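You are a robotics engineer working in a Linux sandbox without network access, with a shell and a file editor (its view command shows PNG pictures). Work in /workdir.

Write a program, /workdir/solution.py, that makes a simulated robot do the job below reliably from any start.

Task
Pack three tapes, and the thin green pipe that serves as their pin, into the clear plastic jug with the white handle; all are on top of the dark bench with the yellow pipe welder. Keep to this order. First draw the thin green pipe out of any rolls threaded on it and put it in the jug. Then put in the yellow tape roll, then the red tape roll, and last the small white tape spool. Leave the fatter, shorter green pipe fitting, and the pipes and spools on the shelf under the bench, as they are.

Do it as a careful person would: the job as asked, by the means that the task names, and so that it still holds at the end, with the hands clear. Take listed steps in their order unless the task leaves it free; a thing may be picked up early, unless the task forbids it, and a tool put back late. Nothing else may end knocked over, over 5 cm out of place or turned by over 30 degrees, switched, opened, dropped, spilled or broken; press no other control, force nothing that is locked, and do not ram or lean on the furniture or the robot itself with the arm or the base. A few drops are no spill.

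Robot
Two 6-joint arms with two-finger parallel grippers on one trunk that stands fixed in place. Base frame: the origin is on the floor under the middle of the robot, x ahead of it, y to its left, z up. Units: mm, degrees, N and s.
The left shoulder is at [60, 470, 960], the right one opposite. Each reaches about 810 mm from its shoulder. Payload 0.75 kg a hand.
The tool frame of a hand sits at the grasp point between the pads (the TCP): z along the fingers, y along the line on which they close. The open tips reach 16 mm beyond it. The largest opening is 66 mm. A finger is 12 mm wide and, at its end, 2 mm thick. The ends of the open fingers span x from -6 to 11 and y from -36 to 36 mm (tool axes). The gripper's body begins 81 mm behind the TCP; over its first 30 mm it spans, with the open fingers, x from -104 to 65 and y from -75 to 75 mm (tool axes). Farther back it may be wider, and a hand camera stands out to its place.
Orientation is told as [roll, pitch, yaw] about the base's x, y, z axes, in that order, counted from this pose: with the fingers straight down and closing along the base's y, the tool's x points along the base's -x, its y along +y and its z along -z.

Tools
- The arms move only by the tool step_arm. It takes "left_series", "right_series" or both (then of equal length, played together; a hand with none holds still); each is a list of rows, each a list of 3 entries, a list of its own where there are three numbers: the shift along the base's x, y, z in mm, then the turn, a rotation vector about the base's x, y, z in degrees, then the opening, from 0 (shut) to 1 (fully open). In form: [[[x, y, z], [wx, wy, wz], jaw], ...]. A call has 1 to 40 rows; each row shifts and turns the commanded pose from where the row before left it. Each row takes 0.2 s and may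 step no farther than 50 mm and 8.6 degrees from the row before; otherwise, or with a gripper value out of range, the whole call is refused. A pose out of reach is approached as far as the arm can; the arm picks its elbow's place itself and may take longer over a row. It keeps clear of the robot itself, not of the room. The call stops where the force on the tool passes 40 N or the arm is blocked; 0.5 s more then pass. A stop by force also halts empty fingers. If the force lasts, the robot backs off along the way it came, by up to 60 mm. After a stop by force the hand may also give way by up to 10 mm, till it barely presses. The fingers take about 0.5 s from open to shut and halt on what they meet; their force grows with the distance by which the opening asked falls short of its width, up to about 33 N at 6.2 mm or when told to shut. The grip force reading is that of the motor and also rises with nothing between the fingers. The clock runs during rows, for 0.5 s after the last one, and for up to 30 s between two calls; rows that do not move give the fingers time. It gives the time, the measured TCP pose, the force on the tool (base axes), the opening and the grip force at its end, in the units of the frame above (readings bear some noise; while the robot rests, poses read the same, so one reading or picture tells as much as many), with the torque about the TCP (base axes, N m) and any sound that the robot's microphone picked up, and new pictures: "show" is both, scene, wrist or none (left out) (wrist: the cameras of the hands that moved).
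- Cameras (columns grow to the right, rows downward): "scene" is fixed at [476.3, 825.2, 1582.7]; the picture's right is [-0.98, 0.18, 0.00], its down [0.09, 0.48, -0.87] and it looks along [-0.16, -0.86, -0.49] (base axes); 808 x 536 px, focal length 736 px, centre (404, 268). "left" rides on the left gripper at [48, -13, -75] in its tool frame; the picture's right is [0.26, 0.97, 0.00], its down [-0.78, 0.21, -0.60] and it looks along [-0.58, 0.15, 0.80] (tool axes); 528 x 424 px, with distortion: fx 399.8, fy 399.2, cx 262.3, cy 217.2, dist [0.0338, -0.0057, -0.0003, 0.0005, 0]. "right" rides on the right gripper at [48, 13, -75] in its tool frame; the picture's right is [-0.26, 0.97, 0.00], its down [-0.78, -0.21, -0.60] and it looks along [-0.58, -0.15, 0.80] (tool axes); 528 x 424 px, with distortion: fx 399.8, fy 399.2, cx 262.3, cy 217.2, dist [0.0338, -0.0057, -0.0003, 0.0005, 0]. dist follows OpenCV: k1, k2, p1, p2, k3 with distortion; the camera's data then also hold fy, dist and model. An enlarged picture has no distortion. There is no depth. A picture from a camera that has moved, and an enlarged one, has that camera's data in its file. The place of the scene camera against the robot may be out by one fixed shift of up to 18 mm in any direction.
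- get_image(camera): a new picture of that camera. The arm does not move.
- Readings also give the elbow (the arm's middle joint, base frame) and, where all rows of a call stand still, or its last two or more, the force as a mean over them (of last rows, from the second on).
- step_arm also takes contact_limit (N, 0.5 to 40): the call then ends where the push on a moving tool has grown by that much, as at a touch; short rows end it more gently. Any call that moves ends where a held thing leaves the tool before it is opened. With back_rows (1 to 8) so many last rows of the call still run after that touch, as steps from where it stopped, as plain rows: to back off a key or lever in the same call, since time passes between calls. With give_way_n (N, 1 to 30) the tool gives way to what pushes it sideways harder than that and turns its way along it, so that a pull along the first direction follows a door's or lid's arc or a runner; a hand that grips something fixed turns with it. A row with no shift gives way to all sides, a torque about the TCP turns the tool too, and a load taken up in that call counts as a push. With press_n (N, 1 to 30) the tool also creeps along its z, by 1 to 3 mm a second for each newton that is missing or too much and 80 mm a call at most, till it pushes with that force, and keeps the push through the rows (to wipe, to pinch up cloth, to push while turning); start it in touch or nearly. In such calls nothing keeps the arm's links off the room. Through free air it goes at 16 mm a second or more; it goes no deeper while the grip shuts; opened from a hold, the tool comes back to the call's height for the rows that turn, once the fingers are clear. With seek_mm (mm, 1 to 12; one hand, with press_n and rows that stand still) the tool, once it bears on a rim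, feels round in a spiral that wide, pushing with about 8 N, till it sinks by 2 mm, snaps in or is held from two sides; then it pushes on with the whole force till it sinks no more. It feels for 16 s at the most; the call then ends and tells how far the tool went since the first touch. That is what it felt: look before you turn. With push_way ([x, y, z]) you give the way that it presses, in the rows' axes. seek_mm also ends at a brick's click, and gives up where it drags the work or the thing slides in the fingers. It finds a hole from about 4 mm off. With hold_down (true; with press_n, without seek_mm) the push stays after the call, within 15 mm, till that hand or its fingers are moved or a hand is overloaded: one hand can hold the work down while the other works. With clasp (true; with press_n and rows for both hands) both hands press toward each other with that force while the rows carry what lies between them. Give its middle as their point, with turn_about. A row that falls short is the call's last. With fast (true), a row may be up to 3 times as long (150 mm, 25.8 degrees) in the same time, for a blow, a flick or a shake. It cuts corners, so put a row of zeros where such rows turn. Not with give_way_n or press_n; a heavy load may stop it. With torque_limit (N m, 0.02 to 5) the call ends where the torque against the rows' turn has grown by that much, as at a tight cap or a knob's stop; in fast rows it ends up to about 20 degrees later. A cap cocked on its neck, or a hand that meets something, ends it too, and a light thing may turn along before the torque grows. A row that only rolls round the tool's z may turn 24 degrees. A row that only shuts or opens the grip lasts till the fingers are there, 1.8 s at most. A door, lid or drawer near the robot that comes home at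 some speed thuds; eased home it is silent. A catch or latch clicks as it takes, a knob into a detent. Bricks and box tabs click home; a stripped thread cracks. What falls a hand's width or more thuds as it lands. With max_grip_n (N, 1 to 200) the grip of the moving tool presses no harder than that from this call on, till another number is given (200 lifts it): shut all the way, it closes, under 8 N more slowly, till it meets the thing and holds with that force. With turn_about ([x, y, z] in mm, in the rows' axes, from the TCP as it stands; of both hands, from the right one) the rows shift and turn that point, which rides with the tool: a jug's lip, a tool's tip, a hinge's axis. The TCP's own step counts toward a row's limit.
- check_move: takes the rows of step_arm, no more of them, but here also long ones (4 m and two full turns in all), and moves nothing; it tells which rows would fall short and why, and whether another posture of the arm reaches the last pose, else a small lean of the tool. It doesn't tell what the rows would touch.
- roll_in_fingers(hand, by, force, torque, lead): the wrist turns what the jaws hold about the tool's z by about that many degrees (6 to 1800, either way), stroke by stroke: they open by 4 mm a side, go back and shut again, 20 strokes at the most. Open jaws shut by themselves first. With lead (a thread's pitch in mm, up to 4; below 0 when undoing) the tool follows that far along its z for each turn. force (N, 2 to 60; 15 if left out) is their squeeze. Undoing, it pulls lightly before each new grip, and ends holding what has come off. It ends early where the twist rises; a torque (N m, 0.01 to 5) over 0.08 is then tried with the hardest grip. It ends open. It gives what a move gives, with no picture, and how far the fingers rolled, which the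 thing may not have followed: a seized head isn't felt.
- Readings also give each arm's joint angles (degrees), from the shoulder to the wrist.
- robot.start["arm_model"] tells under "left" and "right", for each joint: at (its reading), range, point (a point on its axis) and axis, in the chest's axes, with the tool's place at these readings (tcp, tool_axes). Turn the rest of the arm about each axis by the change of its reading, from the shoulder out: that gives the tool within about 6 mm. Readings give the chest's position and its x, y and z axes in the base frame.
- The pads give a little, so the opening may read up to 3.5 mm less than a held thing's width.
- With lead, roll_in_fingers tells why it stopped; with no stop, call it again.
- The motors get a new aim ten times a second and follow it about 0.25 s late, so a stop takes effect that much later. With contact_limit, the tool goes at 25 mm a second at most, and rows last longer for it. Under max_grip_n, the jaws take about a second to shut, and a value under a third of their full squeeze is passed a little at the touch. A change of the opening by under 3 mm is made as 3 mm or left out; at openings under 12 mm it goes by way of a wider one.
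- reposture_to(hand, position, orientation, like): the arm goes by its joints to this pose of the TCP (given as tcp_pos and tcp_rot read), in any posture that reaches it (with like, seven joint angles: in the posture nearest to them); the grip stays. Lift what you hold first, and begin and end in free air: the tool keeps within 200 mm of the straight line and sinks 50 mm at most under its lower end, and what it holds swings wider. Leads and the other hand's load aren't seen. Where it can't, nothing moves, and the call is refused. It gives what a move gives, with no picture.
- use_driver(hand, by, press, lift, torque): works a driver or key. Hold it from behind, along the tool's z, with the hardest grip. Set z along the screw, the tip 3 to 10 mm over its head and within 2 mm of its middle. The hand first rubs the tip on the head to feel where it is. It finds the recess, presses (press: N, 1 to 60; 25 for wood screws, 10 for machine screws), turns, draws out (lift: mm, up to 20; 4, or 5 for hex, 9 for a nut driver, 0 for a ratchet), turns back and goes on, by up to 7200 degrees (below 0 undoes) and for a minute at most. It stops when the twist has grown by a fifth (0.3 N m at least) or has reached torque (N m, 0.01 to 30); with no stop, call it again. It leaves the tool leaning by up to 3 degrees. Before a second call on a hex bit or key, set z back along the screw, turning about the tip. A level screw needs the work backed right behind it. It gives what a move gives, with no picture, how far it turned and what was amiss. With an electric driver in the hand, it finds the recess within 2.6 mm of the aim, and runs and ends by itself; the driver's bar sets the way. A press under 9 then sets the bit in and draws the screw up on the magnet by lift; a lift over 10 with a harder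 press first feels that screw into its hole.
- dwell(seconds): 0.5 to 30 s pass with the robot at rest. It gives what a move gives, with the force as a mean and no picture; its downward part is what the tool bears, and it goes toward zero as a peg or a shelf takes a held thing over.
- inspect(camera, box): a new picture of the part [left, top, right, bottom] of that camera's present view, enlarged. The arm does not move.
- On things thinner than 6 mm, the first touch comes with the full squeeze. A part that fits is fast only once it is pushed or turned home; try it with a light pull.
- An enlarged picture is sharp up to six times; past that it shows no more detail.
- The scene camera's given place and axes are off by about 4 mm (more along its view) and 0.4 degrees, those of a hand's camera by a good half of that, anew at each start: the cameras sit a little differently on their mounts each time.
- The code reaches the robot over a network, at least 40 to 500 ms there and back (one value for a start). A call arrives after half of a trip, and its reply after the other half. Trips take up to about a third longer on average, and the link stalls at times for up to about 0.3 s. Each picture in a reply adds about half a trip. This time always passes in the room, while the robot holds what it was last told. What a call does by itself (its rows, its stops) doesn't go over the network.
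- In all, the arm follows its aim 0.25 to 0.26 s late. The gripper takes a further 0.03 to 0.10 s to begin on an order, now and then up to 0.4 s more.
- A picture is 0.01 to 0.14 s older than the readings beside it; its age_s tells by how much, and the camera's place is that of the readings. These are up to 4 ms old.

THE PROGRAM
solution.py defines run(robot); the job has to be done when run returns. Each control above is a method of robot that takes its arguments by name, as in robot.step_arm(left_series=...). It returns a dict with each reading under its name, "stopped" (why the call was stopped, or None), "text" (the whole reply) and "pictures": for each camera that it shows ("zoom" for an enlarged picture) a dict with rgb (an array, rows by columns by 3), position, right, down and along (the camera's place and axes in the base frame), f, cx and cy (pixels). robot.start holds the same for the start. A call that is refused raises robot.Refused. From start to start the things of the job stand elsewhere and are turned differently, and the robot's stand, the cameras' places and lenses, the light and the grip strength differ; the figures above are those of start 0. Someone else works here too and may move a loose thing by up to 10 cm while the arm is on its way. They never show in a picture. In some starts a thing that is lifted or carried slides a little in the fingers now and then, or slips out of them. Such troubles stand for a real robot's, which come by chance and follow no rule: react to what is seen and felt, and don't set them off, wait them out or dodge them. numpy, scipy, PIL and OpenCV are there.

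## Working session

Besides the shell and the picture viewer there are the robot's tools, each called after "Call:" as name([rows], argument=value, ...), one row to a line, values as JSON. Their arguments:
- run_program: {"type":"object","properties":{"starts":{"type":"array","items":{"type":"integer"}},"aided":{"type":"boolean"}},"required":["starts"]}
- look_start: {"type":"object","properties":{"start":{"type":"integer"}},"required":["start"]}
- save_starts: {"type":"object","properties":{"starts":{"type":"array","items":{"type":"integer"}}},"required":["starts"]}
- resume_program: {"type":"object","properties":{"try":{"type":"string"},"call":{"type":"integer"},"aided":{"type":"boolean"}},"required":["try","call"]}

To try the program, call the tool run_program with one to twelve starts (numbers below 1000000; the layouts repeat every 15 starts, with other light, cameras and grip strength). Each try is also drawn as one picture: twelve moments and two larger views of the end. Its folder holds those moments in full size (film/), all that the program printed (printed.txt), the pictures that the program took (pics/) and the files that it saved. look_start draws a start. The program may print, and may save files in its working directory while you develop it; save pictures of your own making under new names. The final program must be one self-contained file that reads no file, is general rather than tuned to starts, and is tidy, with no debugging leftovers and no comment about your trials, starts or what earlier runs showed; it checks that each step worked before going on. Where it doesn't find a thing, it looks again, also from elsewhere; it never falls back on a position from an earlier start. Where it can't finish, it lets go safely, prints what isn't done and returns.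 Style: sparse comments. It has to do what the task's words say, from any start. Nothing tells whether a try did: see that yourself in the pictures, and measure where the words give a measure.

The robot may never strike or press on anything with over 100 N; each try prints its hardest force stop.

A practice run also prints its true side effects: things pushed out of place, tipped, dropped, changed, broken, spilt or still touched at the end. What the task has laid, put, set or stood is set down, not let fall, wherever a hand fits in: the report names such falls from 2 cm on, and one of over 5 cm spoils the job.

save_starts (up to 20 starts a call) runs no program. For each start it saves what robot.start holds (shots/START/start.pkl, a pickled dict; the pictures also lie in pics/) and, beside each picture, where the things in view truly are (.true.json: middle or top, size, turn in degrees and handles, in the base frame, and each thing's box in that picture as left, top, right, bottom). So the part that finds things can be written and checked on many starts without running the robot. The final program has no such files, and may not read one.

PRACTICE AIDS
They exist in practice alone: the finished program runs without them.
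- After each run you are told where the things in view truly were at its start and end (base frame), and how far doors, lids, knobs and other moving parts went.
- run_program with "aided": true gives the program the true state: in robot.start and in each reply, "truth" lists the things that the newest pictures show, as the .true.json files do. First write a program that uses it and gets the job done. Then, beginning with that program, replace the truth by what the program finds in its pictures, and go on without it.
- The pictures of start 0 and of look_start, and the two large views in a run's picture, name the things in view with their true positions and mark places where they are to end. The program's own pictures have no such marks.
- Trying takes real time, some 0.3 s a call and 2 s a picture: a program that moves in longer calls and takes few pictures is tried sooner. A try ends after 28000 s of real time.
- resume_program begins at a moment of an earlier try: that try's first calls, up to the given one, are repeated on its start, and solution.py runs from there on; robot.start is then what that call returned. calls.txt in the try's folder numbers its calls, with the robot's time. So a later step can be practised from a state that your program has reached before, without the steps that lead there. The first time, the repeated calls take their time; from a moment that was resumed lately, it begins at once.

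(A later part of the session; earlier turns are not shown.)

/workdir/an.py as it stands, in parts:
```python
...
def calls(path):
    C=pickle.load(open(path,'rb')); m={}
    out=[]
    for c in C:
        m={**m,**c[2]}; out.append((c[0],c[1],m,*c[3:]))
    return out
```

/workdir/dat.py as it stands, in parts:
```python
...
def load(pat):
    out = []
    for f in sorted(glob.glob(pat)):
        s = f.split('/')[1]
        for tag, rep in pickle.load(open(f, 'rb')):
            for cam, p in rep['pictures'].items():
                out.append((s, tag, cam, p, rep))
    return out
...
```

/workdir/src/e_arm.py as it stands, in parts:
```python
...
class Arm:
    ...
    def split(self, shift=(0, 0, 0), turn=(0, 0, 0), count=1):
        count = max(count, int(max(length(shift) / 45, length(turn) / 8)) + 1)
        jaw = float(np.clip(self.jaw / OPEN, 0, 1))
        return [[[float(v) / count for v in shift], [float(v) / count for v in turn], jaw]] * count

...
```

Call:
run_program(starts=[412,427,442,400,401,402,403,404,405,406,407,408])

```text
start 412: the program ran to its end; ended at 204 s after 161 calls; force stops 0; side effects: none; picture: runs/030_start412/film.png
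truly, at the start (base frame, mm): short water pipe middle [488.0, -140.0, 915.0], turned -90.0 degrees; plastic jug middle [483.0, 160.0, 935.0], turned 66.0 degrees; insulating tape middle [490.0, -140.0, 904.0], turned 90.0 degrees; insulating tape middle [490.0, -140.0, 885.0], turned 90.0 degrees; thread tape middle [488.0, -140.0, 868.0], turned 90.0 degrees; pipe socket fitting middle [538.0, -300.0, 908.0], turned -90.0 degrees
truly, at the end (base frame, mm): short water pipe middle [505.0, 119.0, 919.0], turned -62.0 degrees; plastic jug middle [483.0, 161.0, 935.0], turned 66.0 degrees; insulating tape middle [484.0, 153.0, 873.0], turned 126.0 degrees; insulating tape middle [473.0, 149.0, 892.0], turned 142.0 degrees; thread tape middle [484.0, 159.0, 910.0], turned 156.0 degrees; pipe welder switch middle [600.0, 75.0, 903.0], turned to -0.0 degrees (shut 0.0, open 50.0); pipe welder middle [658.0, -50.0, 906.0], turned -90.0 degrees; pipe socket fitting middle [538.0, -300.0, 908.0], turned -90.0 degrees
truly, parts that move: pipe welder switch turns from 0 (shut) to 50 (open) degrees: -0 at the start, -0 to -0 on the way, -0 at the end; hose seals drawer slides from 0 (shut) to 179 (open) mm: 0 at the start, 0 to 0 on the way, 0 at the end

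start 427: the program ran to its end; ended at 236 s after 173 calls; force stops 0; side effects: none; picture: runs/030_start427/film.png
truly, at the start (base frame, mm): short water pipe middle [488.0, -140.0, 915.0], turned -90.0 degrees; plastic jug middle [483.0, 160.0, 935.0], turned 66.0 degrees; insulating tape middle [490.0, -140.0, 904.0], turned 90.0 degrees; insulating tape middle [490.0, -140.0, 885.0], turned 90.0 degrees; thread tape middle [488.0, -140.0, 868.0], turned 90.0 degrees; pipe socket fitting middle [538.0, -300.0, 908.0], turned -90.0 degrees
truly, at the end (base frame, mm): short water pipe middle [474.0, 140.0, 903.0], turned -130.0 degrees; plastic jug middle [481.0, 159.0, 935.0], turned 66.0 degrees; insulating tape middle [454.0, 149.0, 911.0], turned 133.0 degrees; insulating tape middle [481.0, 159.0, 937.0], turned 118.0 degrees; thread tape middle [443.0, 119.0, 953.0], turned 126.0 degrees; pipe welder switch middle [600.0, 75.0, 903.0], turned to -0.0 degrees (shut 0.0, open 50.0); pipe socket fitting middle [538.0, -300.0, 908.0], turned -90.0 degrees; pipe welder middle [658.0, -50.0, 906.0], turned -90.0 degrees
truly, parts that move: pipe welder switch turns from 0 (shut) to 50 (open) degrees: -0 at the start, -0 to -0 on the way, -0 at the end; hose seals drawer slides from 0 (shut) to 179 (open) mm: 0 at the start, 0 to 0 on the way, 0 at the end

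start 442: the program ran to its end; ended at 194 s after 152 calls; force stops 0; side effects: none; picture: runs/030_start442/film.png
truly, at the start (base frame, mm): short water pipe middle [488.0, -140.0, 915.0], turned -90.0 degrees; plastic jug middle [483.0, 160.0, 935.0], turned 66.0 degrees; insulating tape middle [490.0, -140.0, 904.0], turned 90.0 degrees; insulating tape middle [490.0, -140.0, 885.0], turned 90.0 degrees; thread tape middle [488.0, -140.0, 868.0], turned 90.0 degrees; pipe socket fitting middle [538.0, -300.0, 908.0], turned -90.0 degrees
truly, at the end (base frame, mm): short water pipe middle [492.0, 155.0, 911.0], turned 44.0 degrees; plastic jug middle [484.0, 160.0, 935.0], turned 66.0 degrees; insulating tape middle [460.0, 130.0, 896.0], turned -163.0 degrees; insulating tape middle [496.0, 144.0, 944.0], turned 167.0 degrees; thread tape middle [447.0, 116.0, 952.0], turned 135.0 degrees; pipe welder switch middle [600.0, 75.0, 903.0], turned to -0.0 degrees (shut 0.0, open 50.0); pipe socket fitting middle [538.0, -300.0, 908.0], turned -90.0 degrees; pipe welder middle [658.0, -50.0, 906.0], turned -90.0 degrees
truly, parts that move: pipe welder switch turns from 0 (shut) to 50 (open) degrees: -0 at the start, -0 to -0 on the way, -0 at the end

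start 400: the program ran to its end; ended at 248 s after 174 calls; force stops 0; side effects: none; picture: runs/030_start400/film.png
truly, at the start (base frame, mm): short water pipe middle [338.0, -140.0, 915.0], turned -90.0 degrees; plastic jug middle [319.0, 196.0, 935.0], turned 94.0 degrees; insulating tape middle [340.0, -140.0, 904.0], turned 90.0 degrees; insulating tape middle [340.0, -140.0, 885.0], turned 90.0 degrees; thread tape middle [338.0, -140.0, 868.0], turned 90.0 degrees; pipe socket fitting middle [388.0, -300.0, 908.0], turned -90.0 degrees; hose seals drawer middle [633.0, -100.0, 1400.0], slid to 0.0 (shut 0.0, open 179.0); pipe welder middle [508.0, -50.0, 906.0], turned -90.0 degrees; pipe welder switch middle [450.0, 75.0, 903.0], turned to -0.0 degrees (shut 0.0, open 50.0)
truly, at the end (base frame, mm): short water pipe middle [323.0, 179.0, 904.0], turned -20.0 degrees; plastic jug middle [319.0, 196.0, 935.0], turned 94.0 degrees; insulating tape middle [300.0, 154.0, 894.0], turned 136.0 degrees; insulating tape middle [344.0, 193.0, 894.0], turned 125.0 degrees; thread tape middle [340.0, 163.0, 918.0], turned 42.0 degrees; pipe welder switch middle [450.0, 75.0, 903.0], turned to -0.0 degrees (shut 0.0, open 50.0); pipe welder middle [508.0, -50.0, 906.0], turned -90.0 degrees; pipe socket fitting middle [388.0, -300.0, 908.0], turned -90.0 degrees
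truly, parts that move: hose seals drawer slides from 0 (shut) to 179 (open) mm: 0 at the start, 0 to 0 on the way, 0 at the end; pipe welder switch turns from 0 (shut) to 50 (open) degrees: -0 at the start, -0 to -0 on the way, -0 at the end

start 401: the program ran to its end; ended at 311 s after 223 calls; force stops 0; side effects: none; picture: runs/030_start401/film.png
truly, at the start (base frame, mm): short water pipe middle [388.0, -190.0, 915.0], turned -90.0 degrees; plastic jug middle [405.0, 96.0, 935.0], turned -77.0 degrees; insulating tape middle [390.0, -190.0, 904.0], turned 90.0 degrees; insulating tape middle [390.0, -190.0, 885.0], turned 90.0 degrees; thread tape middle [388.0, -190.0, 868.0], turned 90.0 degrees; pipe socket fitting middle [438.0, -350.0, 908.0], turned -90.0 degrees; plumbing rag middle [362.0, -549.0, 869.0], its own corners [[361.0, -498.0, 861.0], [358.0, -504.0, 862.0], [337.0, -514.0, 861.0], [325.0, -507.0, 861.0]], 28% lying open; tile wedges drawer middle [683.0, -350.0, 1400.0], slid to 0.0 (shut 0.0, open 179.0); hose seals drawer middle [683.0, -150.0, 1400.0], slid to 0.0 (shut 0.0, open 179.0)
truly, at the end (base frame, mm): short water pipe middle [404.0, 115.0, 904.0], turned -171.0 degrees; plastic jug middle [404.0, 96.0, 935.0], turned -76.0 degrees; insulating tape middle [393.0, 146.0, 931.0], turned 87.0 degrees; insulating tape middle [381.0, 123.0, 938.0], turned 79.0 degrees; thread tape middle [378.0, 106.0, 942.0], turned 102.0 degrees; pipe welder switch middle [500.0, 25.0, 903.0], turned to -0.0 degrees (shut 0.0, open 50.0); pipe welder middle [558.0, -100.0, 906.0], turned -90.0 degrees
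truly, parts that move: tile wedges drawer slides from 0 (shut) to 179 (open) mm: 0 at the start, 0 to 0 on the way, 0 at the end; hose seals drawer slides from 0 (shut) to 179 (open) mm: 0 at the start, 0 to 0 on the way, 0 at the end; pipe welder switch turns from 0 (shut) to 50 (open) degrees: -0 at the start, -0 to -0 on the way, -0 at the end

start 402: the program ran to its end; ended at 206 s after 155 calls; force stops 0; side effects: none; picture: runs/030_start402/film.png
truly, at the start (base frame, mm): short water pipe middle [439.0, -140.0, 915.0], turned -90.0 degrees; plastic jug middle [427.0, 169.0, 935.0], turned -3.0 degrees; insulating tape middle [440.0, -140.0, 904.0], turned 90.0 degrees; insulating tape middle [440.0, -140.0, 885.0], turned 90.0 degrees; thread tape middle [438.0, -140.0, 868.0], turned 90.0 degrees; pipe socket fitting middle [488.0, -300.0, 908.0], turned -90.0 degrees
truly, at the end (base frame, mm): short water pipe middle [435.0, 147.0, 920.0], turned -42.0 degrees; plastic jug middle [427.0, 169.0, 935.0], turned -3.0 degrees; insulating tape middle [414.0, 185.0, 894.0], turned 82.0 degrees; insulating tape middle [391.0, 158.0, 894.0], turned 85.0 degrees; thread tape middle [400.0, 148.0, 929.0], turned 102.0 degrees; pipe welder switch middle [550.0, 75.0, 903.0], turned to -0.0 degrees (shut 0.0, open 50.0); pipe welder middle [608.0, -50.0, 906.0], turned -90.0 degrees; pipe socket fitting middle [488.0, -300.0, 908.0], turned -90.0 degrees
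truly, parts that move: pipe welder switch turns from 0 (shut) to 50 (open) degrees: -0 at the start, -0 to -0 on the way, -0 at the end; hose seals drawer slides from 0 (shut) to 179 (open) mm: 0 at the start, 0 to 0 on the way, 0 at the end

start 403: the program ran to its end; ended at 296 s after 197 calls; force stops 0; side effects: none; picture: runs/030_start403/film.png
truly, at the start (base frame, mm): short water pipe middle [489.0, -140.0, 915.0], turned -90.0 degrees; plastic jug middle [479.0, -31.0, 935.0], turned 5.0 degrees; insulating tape middle [490.0, -140.0, 904.0], turned 90.0 degrees; insulating tape middle [490.0, -140.0, 885.0], turned 90.0 degrees; thread tape middle [488.0, -140.0, 868.0], turned 90.0 degrees; pipe socket fitting middle [538.0, -300.0, 908.0], turned -90.0 degrees
truly, at the end (base frame, mm): short water pipe middle [447.0, -40.0, 913.0], turned 70.0 degrees; plastic jug middle [479.0, -31.0, 935.0], turned 5.0 degrees; insulating tape middle [471.0, -44.0, 873.0], turned 53.0 degrees; insulating tape middle [466.0, -4.0, 911.0], turned -27.0 degrees; thread tape middle [481.0, -46.0, 927.0], turned 16.0 degrees; pipe socket fitting middle [538.0, -300.0, 908.0], turned -90.0 degrees; pipe welder switch middle [600.0, 75.0, 903.0], turned to -0.0 degrees (shut 0.0, open 50.0); pipe welder middle [658.0, -50.0, 906.0], turned -90.0 degrees
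truly, parts that move: pipe welder switch turns from 0 (shut) to 50 (open) degrees: -0 at the start, -0 to -0 on the way, -0 at the end; tile wedges drawer slides from 0 (shut) to 179 (open) mm: 0 at the start, 0 to 0 on the way, 0 at the end; hose seals drawer slides from 0 (shut) to 179 (open) mm: 0 at the start, 0 to 0 on the way, 0 at the end; hot clips drawer slides from 0 (shut) to 179 (open) mm: 0 at the start, 0 to 0 on the way, 0 at the end

start 404: the program ran to its end; ended at 222 s after 176 calls; force stops 0; side effects: none; picture: runs/030_start404/film.png
truly, at the start (base frame, mm): short water pipe middle [489.0, -140.0, 915.0], turned -90.0 degrees; plastic jug middle [467.0, 50.0, 935.0], turned 81.0 degrees; insulating tape middle [490.0, -140.0, 904.0], turned 90.0 degrees; insulating tape middle [490.0, -140.0, 885.0], turned 90.0 degrees; thread tape middle [488.0, -140.0, 868.0], turned 90.0 degrees; pipe socket fitting middle [538.0, -300.0, 908.0], turned -90.0 degrees
truly, at the end (base frame, mm): short water pipe middle [468.0, 44.0, 908.0], turned -88.0 degrees; plastic jug middle [468.0, 50.0, 935.0], turned 81.0 degrees; insulating tape middle [460.0, 12.0, 873.0], turned 53.0 degrees; insulating tape middle [478.0, 14.0, 909.0], turned 67.0 degrees; thread tape middle [484.0, 17.0, 931.0], turned 60.0 degrees; pipe socket fitting middle [538.0, -300.0, 908.0], turned -90.0 degrees; pipe welder switch middle [600.0, 75.0, 903.0], turned to -0.0 degrees (shut 0.0, open 50.0); pipe welder middle [658.0, -50.0, 906.0], turned -90.0 degrees
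truly, parts that move: pipe welder switch turns from 0 (shut) to 50 (open) degrees: -0 at the start, -0 to -0 on the way, -0 at the end; hose seals drawer slides from 0 (shut) to 179 (open) mm: 0 at the start, 0 to 0 on the way, 0 at the end

start 405: the program ran to its end; ended at 246 s after 161 calls; force stops 0; side effects: none; picture: runs/030_start405/film.png
truly, at the start (base frame, mm): short water pipe middle [439.0, -190.0, 915.0], turned -90.0 degrees; plastic jug middle [447.0, 54.0, 935.0], turned -93.0 degrees; insulating tape middle [440.0, -190.0, 904.0], turned 90.0 degrees; insulating tape middle [440.0, -190.0, 885.0], turned 90.0 degrees; thread tape middle [438.0, -190.0, 868.0], turned 90.0 degrees; pipe socket fitting middle [488.0, -350.0, 908.0], turned -90.0 degrees; plumbing rag middle [412.0, -548.0, 869.0], its own corners [[411.0, -498.0, 861.0], [408.0, -504.0, 862.0], [387.0, -514.0, 861.0], [376.0, -507.0, 861.0]], 28% lying open
truly, at the end (base frame, mm): short water pipe middle [465.0, 87.0, 911.0], turned -80.0 degrees; plastic jug middle [447.0, 54.0, 935.0], turned -93.0 degrees; insulating tape middle [445.0, 82.0, 894.0], turned 120.0 degrees; insulating tape middle [429.0, 56.0, 895.0], turned 146.0 degrees; thread tape middle [470.0, 51.0, 936.0], turned 26.0 degrees; pipe welder switch middle [550.0, 25.0, 903.0], turned to -0.0 degrees (shut 0.0, open 50.0); pipe welder middle [608.0, -100.0, 906.0], turned -90.0 degrees
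truly, parts that move: pipe welder switch turns from 0 (shut) to 50 (open) degrees: -0 at the start, -0 to -0 on the way, -0 at the end

start 406: the program ran to its end; ended at 214 s after 166 calls; force stops 0; side effects: none; picture: runs/030_start406/film.png
truly, at the start (base frame, mm): short water pipe middle [388.0, -140.0, 915.0], turned -90.0 degrees; plastic jug middle [382.0, 140.0, 935.0], turned 48.0 degrees; insulating tape middle [390.0, -140.0, 904.0], turned 90.0 degrees; insulating tape middle [390.0, -140.0, 885.0], turned 90.0 degrees; thread tape middle [388.0, -140.0, 868.0], turned 90.0 degrees; pipe socket fitting middle [438.0, -300.0, 908.0], turned -90.0 degrees; plumbing rag middle [362.0, -499.0, 869.0], its own corners [[361.0, -448.0, 861.0], [358.0, -454.0, 862.0], [337.0, -464.0, 861.0], [325.0, -457.0, 861.0]], 28% lying open
truly, at the end (base frame, mm): short water pipe middle [366.0, 129.0, 904.0], turned -51.0 degrees; plastic jug middle [382.0, 140.0, 935.0], turned 48.0 degrees; insulating tape middle [353.0, 101.0, 894.0], turned 150.0 degrees; insulating tape middle [388.0, 130.0, 912.0], turned 111.0 degrees; thread tape middle [393.0, 125.0, 931.0], turned 115.0 degrees; pipe welder switch middle [500.0, 75.0, 903.0], turned to -0.0 degrees (shut 0.0, open 50.0); pipe welder middle [558.0, -50.0, 906.0], turned -90.0 degrees; pipe socket fitting middle [438.0, -300.0, 908.0], turned -90.0 degrees
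truly, parts that move: pipe welder switch turns from 0 (shut) to 50 (open) degrees: -0 at the start, -0 to -0 on the way, -0 at the end; hose seals drawer slides from 0 (shut) to 179 (open) mm: 0 at the start, 0 to 0 on the way, 0 at the end; test pump lever turns from 0 (shut) to 26 (open) degrees: -0 at the start, -0 to -0 on the way, -0 at the end

start 407: the program ran to its end; ended at 216 s after 157 calls; force stops 0; side effects: none; picture: runs/030_start407/film.png
truly, at the start (base frame, mm): short water pipe middle [438.0, -140.0, 915.0], turned -90.0 degrees; plastic jug middle [437.0, 53.0, 935.0], turned 156.0 degrees; insulating tape middle [440.0, -140.0, 904.0], turned 90.0 degrees; insulating tape middle [440.0, -140.0, 885.0], turned 90.0 degrees; thread tape middle [438.0, -140.0, 868.0], turned 90.0 degrees; pipe socket fitting middle [488.0, -300.0, 908.0], turned -90.0 degrees
truly, at the end (base frame, mm): short water pipe middle [456.0, 44.0, 903.0], turned -131.0 degrees; plastic jug middle [438.0, 51.0, 935.0], turned 156.0 degrees; insulating tape middle [476.0, 65.0, 894.0], turned 136.0 degrees; insulating tape middle [440.0, 23.0, 895.0], turned 139.0 degrees; thread tape middle [480.0, 49.0, 929.0], turned 78.0 degrees; pipe welder switch middle [550.0, 75.0, 903.0], turned to -0.0 degrees (shut 0.0, open 50.0); pipe socket fitting middle [488.0, -300.0, 908.0], turned -90.0 degrees; pipe welder middle [608.0, -50.0, 906.0], turned -90.0 degrees
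truly, parts that move: pipe welder switch turns from 0 (shut) to 50 (open) degrees: -0 at the start, -0 to -0 on the way, -0 at the end; hose seals drawer slides from 0 (shut) to 179 (open) mm: 0 at the start, 0 to 0 on the way, 0 at the end; test pump lever turns from 0 (shut) to 26 (open) degrees: -0 at the start, -0 to -0 on the way, -0 at the end

start 408: the program ran to its end; ended at 240 s after 163 calls; force stops 0; side effects: none; picture: runs/030_start408/film.png
truly, at the start (base frame, mm): short water pipe middle [438.0, -140.0, 915.0], turned -90.0 degrees; plastic jug middle [407.0, 80.0, 935.0], turned 82.0 degrees; insulating tape middle [440.0, -140.0, 904.0], turned 90.0 degrees; insulating tape middle [440.0, -140.0, 885.0], turned 90.0 degrees; thread tape middle [438.0, -140.0, 868.0], turned 90.0 degrees; pipe socket fitting middle [488.0, -300.0, 908.0], turned -90.0 degrees
truly, at the end (base frame, mm): short water pipe middle [479.0, 128.0, 904.0], turned -102.0 degrees; plastic jug middle [483.0, 143.0, 935.0], turned 81.0 degrees; insulating tape middle [466.0, 150.0, 894.0], turned -153.0 degrees; insulating tape middle [473.0, 101.0, 895.0], turned 153.0 degrees; thread tape middle [463.0, 110.0, 930.0], turned 112.0 degrees; pipe welder switch middle [550.0, 75.0, 903.0], turned to -0.0 degrees (shut 0.0, open 50.0); pipe socket fitting middle [488.0, -300.0, 908.0], turned -90.0 degrees; pipe welder middle [608.0, -50.0, 906.0], turned -90.0 degrees
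truly, parts that move: pipe welder switch turns from 0 (shut) to 50 (open) degrees: -0 at the start, -0 to -0 on the way, -0 at the end
```

```bash
cd /workdir && cat runs/030_*/printed.txt; python3 sm.py 030 | cut -c1-170; cp -r src old/src_030
```

```text
start400 find yellow@0 find jug@3 pull8 p+ R y+ L r+ L find jug@157 w+ cpu 41 calls 174
start401 find yellow@0 find jug@3 
    [38] pull the right hand lost what it held pull5 
    [39] draw_pipe the right hand lost what it held find jug@43 find yellow@47 find pipe@49 pull6 p+ R y+ R 
    [156] travel the right hand lost what it held find jug@158 find red@159 R r+ R w+ cpu 42 calls 223
start402 find yellow@0 find jug@3 pull0 p+ R y+ R r+ R w+ cpu 29 calls 155
start403 find yellow@0 find jug@3 move_stack@7 pull0 p+ L y+ L r+ L w+ cpu 37 calls 197
start404 find yellow@0 find jug@3 move_stack@7 pull5 p+ R y+ R r+ R w+ cpu 34 calls 176
start405 find yellow@0 find jug@3 pull0 p+ R y+ R r+ R w+ cpu 27 calls 161
start406 find yellow@0 find jug@3 pull0 p+ R y+ R r+ R 
    [129] approach the white one is not where it was seen find jug@131 find white@132 R w+ cpu 33 calls 166
start407 find yellow@0 find jug@3 pull8 p+ R y+ R r+ R w+ cpu 29 calls 157
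start408 find yellow@0 find jug@3 
    [11] check the jug one has been moved find jug@11 find yellow@17 find pipe@19 pull6 p+ R y+ R r+ R w+ cpu 36 calls 163
start412 find yellow@0 find jug@3 pull1 p+ R y+ R r+ R w+ cpu 27 calls 161
start427 find yellow@0 find jug@3 pull1 p+ R y+ R 
    [107] settle the right hand lost what it held find jug@109 find red@110 R r+ R w+ cpu 32 calls 173
start442 find yellow@0 find jug@3 pull0 p+ R y+ R r+ R w+ cpu 30 calls 152
```

```bash
cd /workdir && for s in 401:156 427:107; do d=runs/030_start${s%:*}; n=$(grep -n "^    ${s#*:} " $d/log.txt | cut -d: -f1); echo == $s; sed -n "$((n-19)),$((n+16))p" $d/log.txt | grep -v '^watch\|^make_room\|^SETBACK\|^check\|get_image' | cut -c1-230; done; python3 - <<'P'
import pickle
for s,k in((401,156),(427,107),(401,38)):
    c=pickle.load(open(f'/workdir/runs/030_start{s}/calls.pkl','rb'))
    for i in range(k-2,k+1):
        r=c[i][2]; print(s,i,r.get('right_gripper_width'),r.get('right_grasp_force'),r.get('stopped'),[l[:160] for l in r['text'].split('\n') if 'sound' in l or 'heard' in l or 'thud' in l])
P
grep -h 'saw.*\] [yr]\[' runs/030*/log.txt | grep -o '[yr]\[.*' | awk '{print $NF}' | cut -d] -f1 | sort -n | tr '\n' ' '
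```

```text
== 401:156
    148 r 217.8 4 [  5.1   2.2 -31.2] -> [ 381.3 -164.5  925.6] [-0.9 -1.2 46.7] F [2. 3. 6.] w 38.1 
     saw r391,-185,890/0 w389,-185,874/0 lost fpy b865 err [-5.2 -1.1  2.9 -0.3  1.8 -1.9]
    150 r 219.6 3 [  0.8  -0.8 -12.9] -> [ 382.  -165.2  912.5] [-1.  -1.5 47.1] F [2. 2. 7.] w 38.1 
settle right [ 377.3 -166.1  904.5] R(44,0) 2 2
    151 r 220.7 2 [  0.1  -0.1 -10.8] -> [ 381.8 -165.9  901.9] [-1.  -1.4 47.1] F [2. 2. 6.] w 38.1 
 => approach ([ 377.3 -166.1  904.5] R(44,0))
    152 r 221.9 2 [0. 0. 0.] -> [ 381.9 -165.8  900.7] [-1.  -1.4 47.1] F [2. 3. 8.] w 13.9 
settle right [ 376.9 -166.9  933.5] R(45,0) 8 2
    153 r 223.4 4 [ 5.9  5.5 51.4] -> [ 385.8 -162.8  930.4] [-1.3 -2.1 46.9] F [-0.  1. -9.] w 13.9 
put_in_jug right red
     saw r395,-182,920/0* lost fpy b865 err [-5.2 -1.2  2.8 -0.3  1.8 -1.9] r[  1.4 -24.1  15. ]/0
travel left [ 256.5  262.3 1140.8] R(-46,14) jaw=66
    155 l 225.8 5 [-56.9 -22.7   1.5] -> [ 246.6  261.4 1142. ] [ -4.2 -12.9 -44.1] F [ 9. -7. 10.] w 66.0 
settle left [ 256.5  262.3 1140.8] R(-46,14) 6 2
travel right [ 371.7  121.9 1080.5] R(60,50)
    156 r 228.0 13 [-13.  184.1 157.9] -> [ 392.1 -119.5  995.1] [ -1.8 -10.2  49.6] F [5. 7. 4.] w 0.0 stopped in row 5 (right hand): the held thing left the tool; the commanded pose is now the measured one
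recover True
    157 r 229.3 2 [0. 0. 0.] -> [ 391.4 -120.3  993.3] [-1.8 -9.9 49.6] F [6. 8. 4.] w 38.1 
withdraw right
settle right [ 381.  -127.1 1055. ] R(45,8) 14 2
    158 r 231.1 6 [-4.9 -5.  71.4] -> [ 388.8 -124.8 1049. ] [-1.8 -9.4 49.6] F [ 0.  1. -8.] w 38.1 
find jug
     saw j391,119,940/0 lost fpry b865 err [ 6.   3.1 -0.   2.5 -3.7 -2.3]
find red
travel right [ 263.7 -273.5 1079.7] R(43,14) jaw=66
    160 r 234.7 11 [-121.6 -151.    19.1] -> [ 268.  -275.2 1087. ] [ -1.7 -15.9  45.6] F [7. 9. 8.] w 66.0 
settle right [ 263.7 -273.5 1079.7] R(43,14) 6 2
== 427:107
     saw j468,143,936/0 lost fpy b861 err [-4.3  0.6  0.8 -0.4  1.7  0.5]
    99 r 141.1 4 [  0.9 -66.  -33.3] -> [ 501.7 -161.2  955.6] [  0.1 -11.   30.9] F [2. 2. 4.] w 37.8 
settle right [ 500.4 -162.3  954.3] R(29,9) 6 2
     saw j468,143,936/0 lost fpy b861 err [-4.3  0.5  0.8 -0.5  1.8  0.4]
     saw r493,-139,888/0 lost fpy b861 err [-3.1 -0.5  0.6 -0.5  0.4 -0.7]
settle right [ 503.9 -160.4  926.5] R(29,9) 2.5 3
    102 r 143.7 4 [  4.7   0.8 -29.7] -> [ 505.8 -162.1  926.1] [ 0.  -9.8 30.4] F [3. 3. 6.] w 37.8 
     saw r493,-139,888/0 lost fpy b861 err [-3.2 -0.2  0.6 -0.6  0.4 -0.6]
    104 r 145.5 3 [  2.6   2.5 -13.2] -> [ 509.2 -160.4  912.2] [  0.2 -10.4  30.4] F [3. 4. 7.] w 37.8 
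settle right [ 506.7 -158.8  902.6] R(29,9) 2 2
    105 r 146.7 2 [  0.6   1.6 -10.2] -> [ 510.4 -159.   902.4] [  0.4 -11.1  30.3] F [3. 3. 6.] w 37.8 
 => approach ([ 506.7 -158.8  902.6] R(29,9))
    106 r 147.9 2 [0. 0. 0.] -> [ 510.6 -159.4  901.8] [  0.2 -11.   30.4] F [-0. -1.  7.] w 13.6 
settle right [ 507.4 -159.5  932.4] R(29,10) 8 2
    107 r 149.9 4 [ 5.7  4.  56. ] -> [ 513.6 -156.8  928.7] [  0.4 -11.2  30.3] F [6. 4. 2.] w 0.0 stopped in row 4 (right hand): the held thing left the tool; the commanded pose is now the measured one
recover True
    108 r 151.6 2 [0. 0. 0.] -> [ 513.8 -157.2  928.6] [  0.2 -11.2  30.4] F [4. 2. 1.] w 38.1 
withdraw right
settle right [ 502.6 -161.9  988.5] R(29,10) 14 2
    109 r 153.7 7 [-6.8 -3.5 72.3] -> [ 508.9 -159.   981.8] [  0.5 -10.9  30.3] F [ -2.   0. -10.] w 38.1 
find jug
     saw j467,143,936/0 lost fpry b861 err [-4.3  0.5  0.8 -0.5  1.8  0.4]
find red
travel right [ 340.1 -256.2 1071.5] R(37,14) jaw=66
    111 r 157.5 12 [-171.2  -98.5   78.8] -> [ 340.8 -255.8 1082.5] [  0.3 -14.9  37.9] F [12.  8.  8.] w 66.1 
settle right [ 340.1 -256.2 1071.5] R(37,14) 6 2
    112 r 158.6 2 [  4.9   3.2 -23.5] -> [ 341.8 -254.8 1070.1] [  0.2 -14.7  38.2] F [1. 1. 7.] w 66.1 
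401 154 None None None []
401 155 13.9 32.8 None []
401 156 0.0 26.2 stopped in row 5 (right hand): the held thing left the tool; the commanded pose is now the measured one []
427 105 37.8 0.0 None []
427 106 13.6 26.9 None []
427 107 0.0 21.3 stopped in row 4 (right hand): the held thing left the tool; the commanded pose is now the measured one []
401 36 18.0 33.1 None []
401 37 19.8 0.1 None []
401 38 0.0 25.4 stopped in row 1 (right hand): the held thing left the tool; the commanded pose is now the measured one []
       10.8 10.8 11.3 11.3 11.7 11.9 12.2 12.3 12.3 12.3 12.5 12.7 12.7 12.7 12.9 12.9 12.9 13.1 13.2 13.2 13.3 13.3 13.4 13.4 13.5 13.5 13.6 13.6 13.6 13.7 13.7 13.8 13.8 14.2 14.3 14.4 14.7 14.8 15.1 15.1 15.5 15.8 
```

```bash
cd /workdir && ls && grep -n "shape.height / 2" src/*.py && wc -l src/*.py && cat build.sh
```

```text
an.py
an2.py
an3.py
build.sh
col.py
crop.py
dat.py
dev.py
ds.py
dv.py
ed.py
ev.py
exp1.py
exp2.py
exp3.py
exp4.py
exp5.py
lg.py
lib0.py
mont.py
old
ov.py
ov2.py
pics
pl.py
pl2.py
pl3.py
rec.py
rp.py
runs
rv.py
shots
sm.py
solution.py
src
start0
stub
t1.py
t2.py
t3.py
tmp
topv.py
tp.py
z_dev.py
z_fault.py
z_fault2.py
z_stop.py
src/d_world.py:193:        places = places[framed & view.overlooks(places + (name == "jug") * shape.height / 2 * UP) & within_span(places)]
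src/f_plan.py:32:        at, opening, cost = end[:, None] * (shape.height / 2 - 13) * UP, 38, ((tilt - 42) / 24) ** 2
src/f_plan.py:40:        at = side[:, None] * middle * R[:, :, 1] + (shape.height / 2 - 4.5) * UP
src/f_plan.py:123:            base, way = (offsets - shape.height / 2 * axis)[:, :2], unit(axis[:2])
  112 src/a_base.py
  139 src/b_shapes.py
  192 src/c_view.py
  354 src/d_world.py
  267 src/e_arm.py
  167 src/f_plan.py
  418 src/g_job.py
 1649 total
#!/bin/bash
cd /workdir
python3 - "$@" <<'P'
import sys,glob
files=sorted(glob.glob('src/[a-z]_*.py'))
if 'stub' in sys.argv: files=sorted([f for f in files if '/d_' not in f]+['stub/d_world.py'],key=lambda f:f.split('/')[1])
text='\n\n\n'.join(open(f).read().strip('\n') for f in files)+'\n'
if 'final' not in sys.argv: text+=open('z_dev.py').read()
open('solution.py','w').write(text)
compile(text,'solution.py','exec')
P
```

```bash
cd /workdir && cat src/g_job.py
```

```text
class Job:
    def __init__(self, robot):
        self.world = World(robot)
        self.arms = list(self.world.arms.values())
        self.setbacks, self.chance, self.taken = 0, np.random.default_rng(0), None

    def at(self, name):
        return self.world.pose[name][0]

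    def choose(self, arm, costs):
        if not np.isfinite(costs.min()):
            raise Setback(f"the {arm.side} hand finds no pose that is free and within reach")
        return (costs + 0.4 * min(self.setbacks, 4) * self.chance.random(len(costs))).argmin()

    def best(self, arm, poses, brush=(), ignore=()):
        k = self.choose(arm, poses.rated(arm, brush, ignore))
        return poses.p[k], poses.R[k]

    def way_in(self, arm, poses, ignore):
        """A pose at a thing, and the step back from it to where the hand's camera sees the thing ahead."""
        costs = poses.rated(arm, TOUCHABLE, ignore)
        k, rise, away = grid(np.argsort(costs)[:12], [0, 0.3, 0.8, 2, 9], [52, 40])
        p, R = poses.p[k], poses.R[k]
        backs = away[:, None] * unit(rise[:, None] * UP - R[:, :, 2])
        costs = costs[k] + abs(np.log(rise + 0.7)) / 2 + (52 - away) / 20 + over(-dot(backs, R[:, :, 0]), 13, 5)
        k = self.choose(arm, costs + arm.rate(p + backs, R, poses.opening, TOUCHABLE, ignore))
        return p[k], R[k], backs[k]

    def watch(self, arm, target, turn=0, claims=()):
        """Brings a hand's camera to bear on a point, clear of the poses that the other hand is to take."""
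        other, poses = self.world.other(arm), lookouts(arm, target, turn)
        points = placed(np.vstack(arm.points(OPEN)), poses.p, poses.R)
        for pose in claims:
            poses.cost += crowding(other.whole_distance(points, pose).min(1) - 25)
        if "jug" not in self.world.lost and length(self.at("jug") - target) < 200:
            poses.cost += 4 * hidden(arm, poses, placed(SHAPES["jug"].handle[1:7], *self.world.pose["jug"]), claims)
        p, R = self.best(arm, poses)
        if length(p - arm.pose()[0]) > 25 or arm.jaw < OPEN:
            arm.travel(p, R, jaw=OPEN)

    def make_room(self, arm, claims, target):
        raised = [(p + 90 * UP, arm.within_reach(p + 90 * UP, R)) for p, R in claims if p[2] < self.world.bench + 130]
        self.watch(self.world.other(arm), target, 0, claims + raised)

    def clear_way(self, arm, p, R, brush):
        other, way = self.world.other(arm), arm.route(p, R, brush, ("arm",))[0]
        if len(way) and other.aloft() and not other.load:
            p, R = arm.pose_at(way)
            if other.whole_distance(placed(np.vstack(arm.points(arm.jaw)), p, R)).min() < 40:
                self.watch(other, self.at("jug"), 0, list(zip(p[::-2], R[::-2])))

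    def haunts(self, name):
        """Where to look for a thing, and how far to swing the view round."""
        known = self.world.pose.get(name)
        if known:
            yield known[0], 0
        for place in (self.world.hint(name), self.world.home.get(name)):
            if place is not None and not (known and length(place - known[0]) < 30):
                yield place, 0
        for turn in (40, -40) if known else ():
            yield known[0], turn
        for (x, turn), y in itertools.product(((0, 0), (-50, 35), (60, -35)), (0, 130, -130, -260, 260, -400)):
            yield self.world.middle() + [x, y, 0], turn

    def glance(self, arm, name, target, turn):
        with contextlib.suppress(Setback):
            self.watch(arm, target, turn)
        wanted = [name] + [other for other in ("fitting", "pipe") if other in self.world.lost]
        return name in self.world.look(arm, **dict.fromkeys(wanted, (target, 230)))

    def spot(self, name, haunts):
        free = [arm for arm in self.arms if not arm.load]
        for target, turn in haunts:
            arms = sorted(free, key=lambda arm: length(target - arm.shoulder))
            for arm in arms[:2 if name in self.world.pose else 1]:
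                if self.glance(arm, name, target, turn):
                    for swing in (turn + 30, turn - 30):
                        if name in self.world.lost:
                            self.glance(arm, name, self.at(name), swing)
                    if name not in self.world.lost:
                        return True
        return False

    def find(self, name):
        if not self.spot(name, self.haunts(name)):
            raise Unfinished(f"the {name} one is nowhere to be seen")

    def approach(self, arm, names, choices, ignore=()):
        """Brings the hand to one of the poses at a thing, in a straight line and by the hand's own camera."""
        world, name = self.world, names[0]
        for _ in range(4):
            poses, planned = choices(), self.at(name)
            p, R, back = self.way_in(arm, poses, ignore)
            arm.travel(p + back, R, jaw=poses.opening)
            back, offset, seen = unit(back), p - planned, set()
            if world.other(arm).aloft():
                world.check(arm)
            seen.update(world.look(arm))
            if name not in world.lost and length(self.at(name) - planned) < 14:
                planned = self.at(name)
                arm.settle(planned + offset + 24 * back, R, 2.5, 3)
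                seen.update(world.look(arm))
                if seen & set(names) and name not in world.lost and length(self.at(name) - planned) < 8:
                    p = self.at(name) + offset
                    arm.glide(p + 11 * back, R, 6)
                    arm.settle(p, R, 2, 2)
                    return p, R
                arm.shift(40 * back)
            if name in world.lost or not seen & set(names):
                world.lose(name)
                break
        raise Setback(f"the {name} one is not where it was seen")

    def pick(self, arm, name, choices, ignore=()):
        p, R = self.approach(arm, [name], choices, ignore)
        # Fingers that end too deep would pinch the roll below as well.
        if arm.pose()[0][2] < p[2] - 2.5:
            arm.settle(p, R, 2.5, 3)
        if name in ("yellow", "red") and not -3.5 < arm.pose()[0][2] - p[2] < 6:
            raise Setback(f"the fingers did not come to rest at the {name} one")
        arm.grip(0)
        self.world.touch([name], 4, 3)
        if arm.read("gripper_width") < 8:
            raise Setback(f"the fingers missed the {name} one")
        arm.load, self.taken = {name: held(*arm.pose(), self.world.pose[name])}, self.world.pose[name][1]

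    def let_go(self, arm, opening):
        for name, hold in arm.load.items():
            self.world.place(name, carried(*arm.pose(), hold), 6, 5)
        arm.load = {}
        arm.grip(opening)

    def team(self):
        """The arm that is to pull the pipe, and the cost of the work where the stack stands."""
        costs = [teamwork(arm, self.world.other(arm), np.zeros((1, 3))).min() for arm in self.arms]
        return self.arms[np.argmin(costs)], min(costs)

    def better_places(self, cost):
        world, here = self.world, self.at("pipe")
        shifts = world.spots(here[2]) - here
        gaps = world.distance_to("jug")(here + np.linspace(0, 1, 12)[:, None, None] * shifts)
        costs = 2 + length(shifts) / 200 + 3 * (gaps.min(0) < min(45, gaps[0, 0] - 1)) + over(gaps[-1], 80, -20)
        costs += np.min([teamwork(arm, world.other(arm), shifts).min((1, 2)) for arm in self.arms], 0)
        best = np.argsort(costs)[:min(8, (costs < cost).sum())]
        return here + shifts[best], costs[best]

    def set_down(self, arm, places, costs):
        world, name = self.world, next(iter(arm.load))

        def landing(costs):
            world.look(arm)
            hold = arm.load[name]
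            axes = erect(hold, arm.pose()[1] @ hold[1]) if len(arm.load) > 1 else self.taken
            return self.best(arm, landings(world, name, hold, axes, places, costs), ("bench",))

        p, R = landing(costs)
        with contextlib.suppress(Setback):
            self.clear_way(arm, p + 22 * UP, R, ("bench",))
        arm.travel(p + 22 * UP, R, ("bench",))
        with contextlib.suppress(Setback):
            p, R = landing(costs + length((places - carried(p, R, arm.load[name])[0])[:, :2]) / 3)
        arm.travel(p + 8 * UP, R, ("bench",))
        arm.settle(p - 2 * UP, R, 2.5, 2)
        self.let_go(arm, min(arm.read("gripper_width") + 22, OPEN))
        arm.shift(45 * UP)
        world.look(arm)

    def move_stack(self, places, costs):
        """Carries the pipe with its rolls to another place on the bench and stands it up there."""
        world, rolls, unseen = self.world, self.world.threaded(), ORDER + ("arm",)

        def ends(p, R):
            hold = held(p, R, world.pose["pipe"])
            return landings(world, "pipe", hold, erect(hold, world.pose["pipe"][1]), places, costs)

        def choices(arm):
            poses, least = grasps(world, "pipe"), np.inf
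            here, there = poses.rated(arm, TOUCHABLE, ("arm",)), np.full(len(poses.p), np.inf)
            for k in np.argsort(here)[:np.isfinite(here).sum()]:
                if here[k] + costs.min() < least + 1:
                    there[k] = ends(poses.p[k], poses.R[k]).rated(arm, ("bench",), unseen).min()
                    least = min(least, here[k] + there[k])
            poses.cost = poses.cost + there
            return poses

        arm = min(self.arms, key=lambda arm: choices(arm).rated(arm, TOUCHABLE, ("arm",)).min())
        grasp = self.best(arm, choices(arm), TOUCHABLE, ("arm",))
        end = self.best(arm, ends(*grasp), ("bench",), unseen)
        self.make_room(arm, [grasp, end], self.at("jug"))
        self.pick(arm, "pipe", lambda: choices(arm))
        arm.load.update({name: held(*arm.pose(), world.pose[name]) for name in rolls})
        arm.shift(18 * UP, 4)
        self.set_down(arm, places, costs)

    def draw_pipe(self, puller, holder):
        """One hand holds the rolls down while the other pulls."""
        world, top, here = self.world, self.world.top_roll(), np.zeros((1, 3))

        def fork_choices():
            poses = forks(world)
            poses.cost = teamwork(puller, holder, here)[0].min(1)
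            return poses

        def pull_choices():
            poses, (p, R) = grasps(world, "pipe"), holder.pose()
            poses.cost = teamwork(puller, holder, here, Poses(p[None], R[None], holder.jaw, 0))[0, 0]
            return poses

        fork = self.best(holder, fork_choices(), TOUCHABLE, ("arm",))
        self.make_room(holder, [fork], 0.3 * self.at("pipe") + 0.7 * self.at("jug"))
        self.approach(holder, [top, "pipe"], fork_choices)
        holder.grip(37)
        rest = holder.pose()
        holder.bear(-8 * UP, rest)
        self.pick(puller, "pipe", pull_choices, ("arm",))
        start, rolls = puller.pose(), world.threaded()
        riders = {name: held(*start, world.pose[name]) for name in rolls}
        try:
            self.pull(puller, holder, rest)
        except Setback:
            with contextlib.suppress(Setback):
                holder.relax()
                puller.relax()
                if puller.load:
                    puller.settle(*start, 4, 2)
            self.let_go(puller, 38)
            world.touch(rolls, 6, 5)
            raise
        puller.shift(unit((start[0] - rest[0] - 60 * start[1][:, 2]) * [1, 1, 0]) * 60 + 15 * UP, 15)
        holder.relax()
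        holder.shift(25 * UP)
        holder.shift(-30 * rest[1][:, 2])
        world.touch(rolls, 4, 3)
        if top not in world.look(holder) and not any(self.glance(holder, top, self.at(top), turn) for turn in (0, -35)):
            puller.load.update(riders)
            raise Setback("the rolls came along with the pipe")

    def pull(self, puller, holder, rest):
        """The pull grows in steps until the pipe comes free; the holder presses harder only if the rolls rise.
        Friction in the joints can pass for force, so after a stop the forces are built up anew."""
        (start, axes), way = puller.pose(), upward(self.world.pose["pipe"][1])[:, 2]
        level_of_rolls = holder.pose()[0][2]

        def risen():
            return (puller.pose()[0] - start) @ way

        def heaved():
            return holder.pose()[0][2] - level_of_rolls

        for press in (7, 14, 12, 10):
            with contextlib.suppress(Stop):
                holder.bear(-press * UP, rest)
                for more in (8, 4, 4, 4, 4, 4, 4, 4, 4):
                    if risen() > 21:
                        break
                    if not -1.6 - 1.5 * self.setbacks < heaved() < 12:
                        raise Setback("the rolls did not stay as they lay")
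                    if heaved() > 0.7 and holder.read("wrist_force")[2] < 26:
                        holder.bear(-5 * UP, rest)
                    puller.bear(more * way, (start + risen() * way, axes))
                for lift in (30, 52, 80):
                    if heaved() < -1.6:
                        holder.relax()
                    if risen() < lift - 8:
                        puller.glide(start + lift * way, axes, 8)
                    if risen() < lift - 22 or heaved() > 12:
                        raise Setback("the pipe did not come free")
                puller.pressing = None
                return
        raise Setback("the pull was stopped again and again")

    def put_in_jug(self, arm, name):
        world, opening = self.world, min(float(arm.read("gripper_width")) + 10, OPEN)
        watcher = world.other(arm)
        for _ in range(4):
            world.look(arm)
            planned, hold = self.at("jug"), arm.load[name]
            above, inside = path_into_jug(arm, name, hold, opening)
            self.make_room(arm, [arm.pose(), above, inside], planned)
            arm.travel(*above)
            seen = world.look(watcher, jug=(planned, 135)) + world.look(arm)
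            if "jug" not in seen or "jug" in world.lost:
                self.find("jug")
            slid = length(placed(SHAPES[name].points, *hold) - placed(SHAPES[name].points, *arm.load[name])).max()
            if length(self.at("jug") - planned) < 12 and slid < 12:
                break
        else:
            raise Setback("the jug does not stay where it was seen")
        (top, axes), (p, R), moved = above, inside, self.at("jug") - planned
        arm.settle(top + moved, axes, 3, 2)
        count = int(length(p - top) / 38) + 1
        for s in np.arange(1, count + 1) / count:
            arm.glide(top + moved + s * (p - top), rotation(s * turn_of(R @ axes.T)) @ axes, 13)
        arm.settle(p + moved, R, 4, 1)
        self.let_go(arm, opening)
        world.lost.add(name)
        # A roll can stay wedged between fingers that lean far over.
        arm.grip(min(opening + 18 * (name != "pipe" and angle_between(R[:, 2], -UP) > 47), OPEN))
        for height in (p[2] + 35, top[2] + 10):
            with contextlib.suppress(Stop):
                arm.shift(max(height - arm.pose()[0][2], 0) * UP, 15)
        arm.grip(0)
        if arm.read("gripper_width") > 7:
            arm.load = {name: hold}
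            raise Setback(f"the {name} one has stayed on a finger")
        arm.grip(OPEN)
        world.pose[name] = carried(p + moved, R, hold)

    def confirm(self, arm, name):
        """A thing that was let go in the jug counts as packed unless it is seen outside, and again on a closer look."""
        world, watcher, jug = self.world, self.world.other(arm), self.at("jug")
        for eye, radius in ((watcher, 50), (arm, 50), (arm, 200), (watcher, 200)):
            if eye is arm:
                with contextlib.suppress(Setback):
                    self.watch(arm, jug)
            if name in world.look(eye, **{name: (jug, radius)}):
                return world.in_jug(name) or not self.spot(name, [(self.at(name), 0)]) or world.in_jug(name)
        return True

    def packer(self, name):
        hold = np.array([0, 23.5, 12]), np.eye(3)
        return min(self.arms, key=lambda arm: grasps(self.world, name).rated_at(np.zeros((1, 3)), arm).min()
                   + 2 * release(arm, "yellow", hold, 24)[0])

    def fetch(self, name):
        world = self.world
        if name == "pipe" and world.threaded():
            if abs(world.pose[world.top_roll()][1][2, 2]) < 0.95:
                self.move_stack(*self.free_spots(self.at("pipe"), ORDER))
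            arm, cost = self.team()
            if cost > 6 + 2 * self.setbacks:
                places, costs = self.better_places(cost)
                if len(places):
                    self.move_stack(places, costs)
                    arm = self.team()[0]
            self.draw_pipe(arm, world.other(arm))
            return arm
        arm = self.packer(name)
        grasp = self.best(arm, grasps(world, name), TOUCHABLE, ("arm",))
        claims = [grasp]
        with contextlib.suppress(Setback):
            claims += path_into_jug(arm, name, held(*grasp, world.pose[name]), 24)
        self.make_room(arm, claims, self.at("jug"))
        self.pick(arm, name, lambda: grasps(world, name))
        arm.shift(30 * UP)
        return arm

    def free_spots(self, near, carried_along):
        world = self.world
        spots = world.spots(world.bench + 10)
        costs = length((spots - near)[:, :2]) / 100
        for name in set(world.loose()) & set(world.pose) - set(carried_along):
            costs += over(world.distance_to(name)(spots), 70, -10)
        best = np.argsort(costs)[:36]
        return spots[best], costs[best]

    def recover(self, keep):
        """Eases off, puts down what cannot be taken on to the jug, and takes the hands away from the things."""
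        for arm in sorted(self.arms, key=lambda arm: -arm.pose()[0][2]):
            with contextlib.suppress(Setback):
                arm.relax()
                if not arm.aloft():
                    arm.grip(arm.jaw if arm.load else max(arm.jaw, 38))
                    arm.withdraw()
            with contextlib.suppress(Setback):
                loads = list(arm.load.items())
                if len(loads) > 1 or loads and (not keep or release(arm, *loads[0], 24)[1] is None):
                    self.set_down(arm, *self.free_spots(arm.pose()[0], arm.load))

    def finish(self):
        for arm in self.arms:
            with contextlib.suppress(Setback):
                if arm.load:
                    arm.shift((self.world.bench - placed(arm.points(arm.jaw)[0], *arm.pose())[:, 2].min()) * UP, 3)
            with contextlib.suppress(Setback):
                if arm.load:
                    self.let_go(arm, OPEN)
                    arm.withdraw()
                self.watch(arm, self.at("jug") if "jug" in self.world.pose else self.world.middle())

    def pack(self, name):
        world = self.world
        for self.setbacks in range(10):
            try:
                arm = next((arm for arm in self.arms if arm.load), None)
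                involved = "jug", "yellow" if name == "pipe" else name, name
                needed = [thing for thing in involved if thing in world.loose()]
                for thing in dict.fromkeys(needed if self.setbacks and not arm else ()):
                    self.find(thing)
                for thing in 2 * needed:
                    if thing in world.lost:
                        self.find(thing)
                if not arm and world.in_jug(name):
                    return
                arm = arm or self.fetch(name)
                if len(arm.load) > 1:
                    raise Setback("the rolls are still on the pipe")
                self.put_in_jug(arm, name)
                if self.confirm(arm, name):
                    return
            except Setback:
                self.recover(True)
        raise Unfinished(f"the {name} one could not be got into the jug")

    def run(self):
        try:
            self.find("yellow")
            for name in ORDER:
                self.pack(name)
                self.world.packed.append(name)
        except Exception as reason:
            self.recover(False)
            print(f"Not packed: {', '.join(ORDER[len(self.world.packed):])} ({reason}).")
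        self.finish()


def run(robot):
    Job(robot).run()
```

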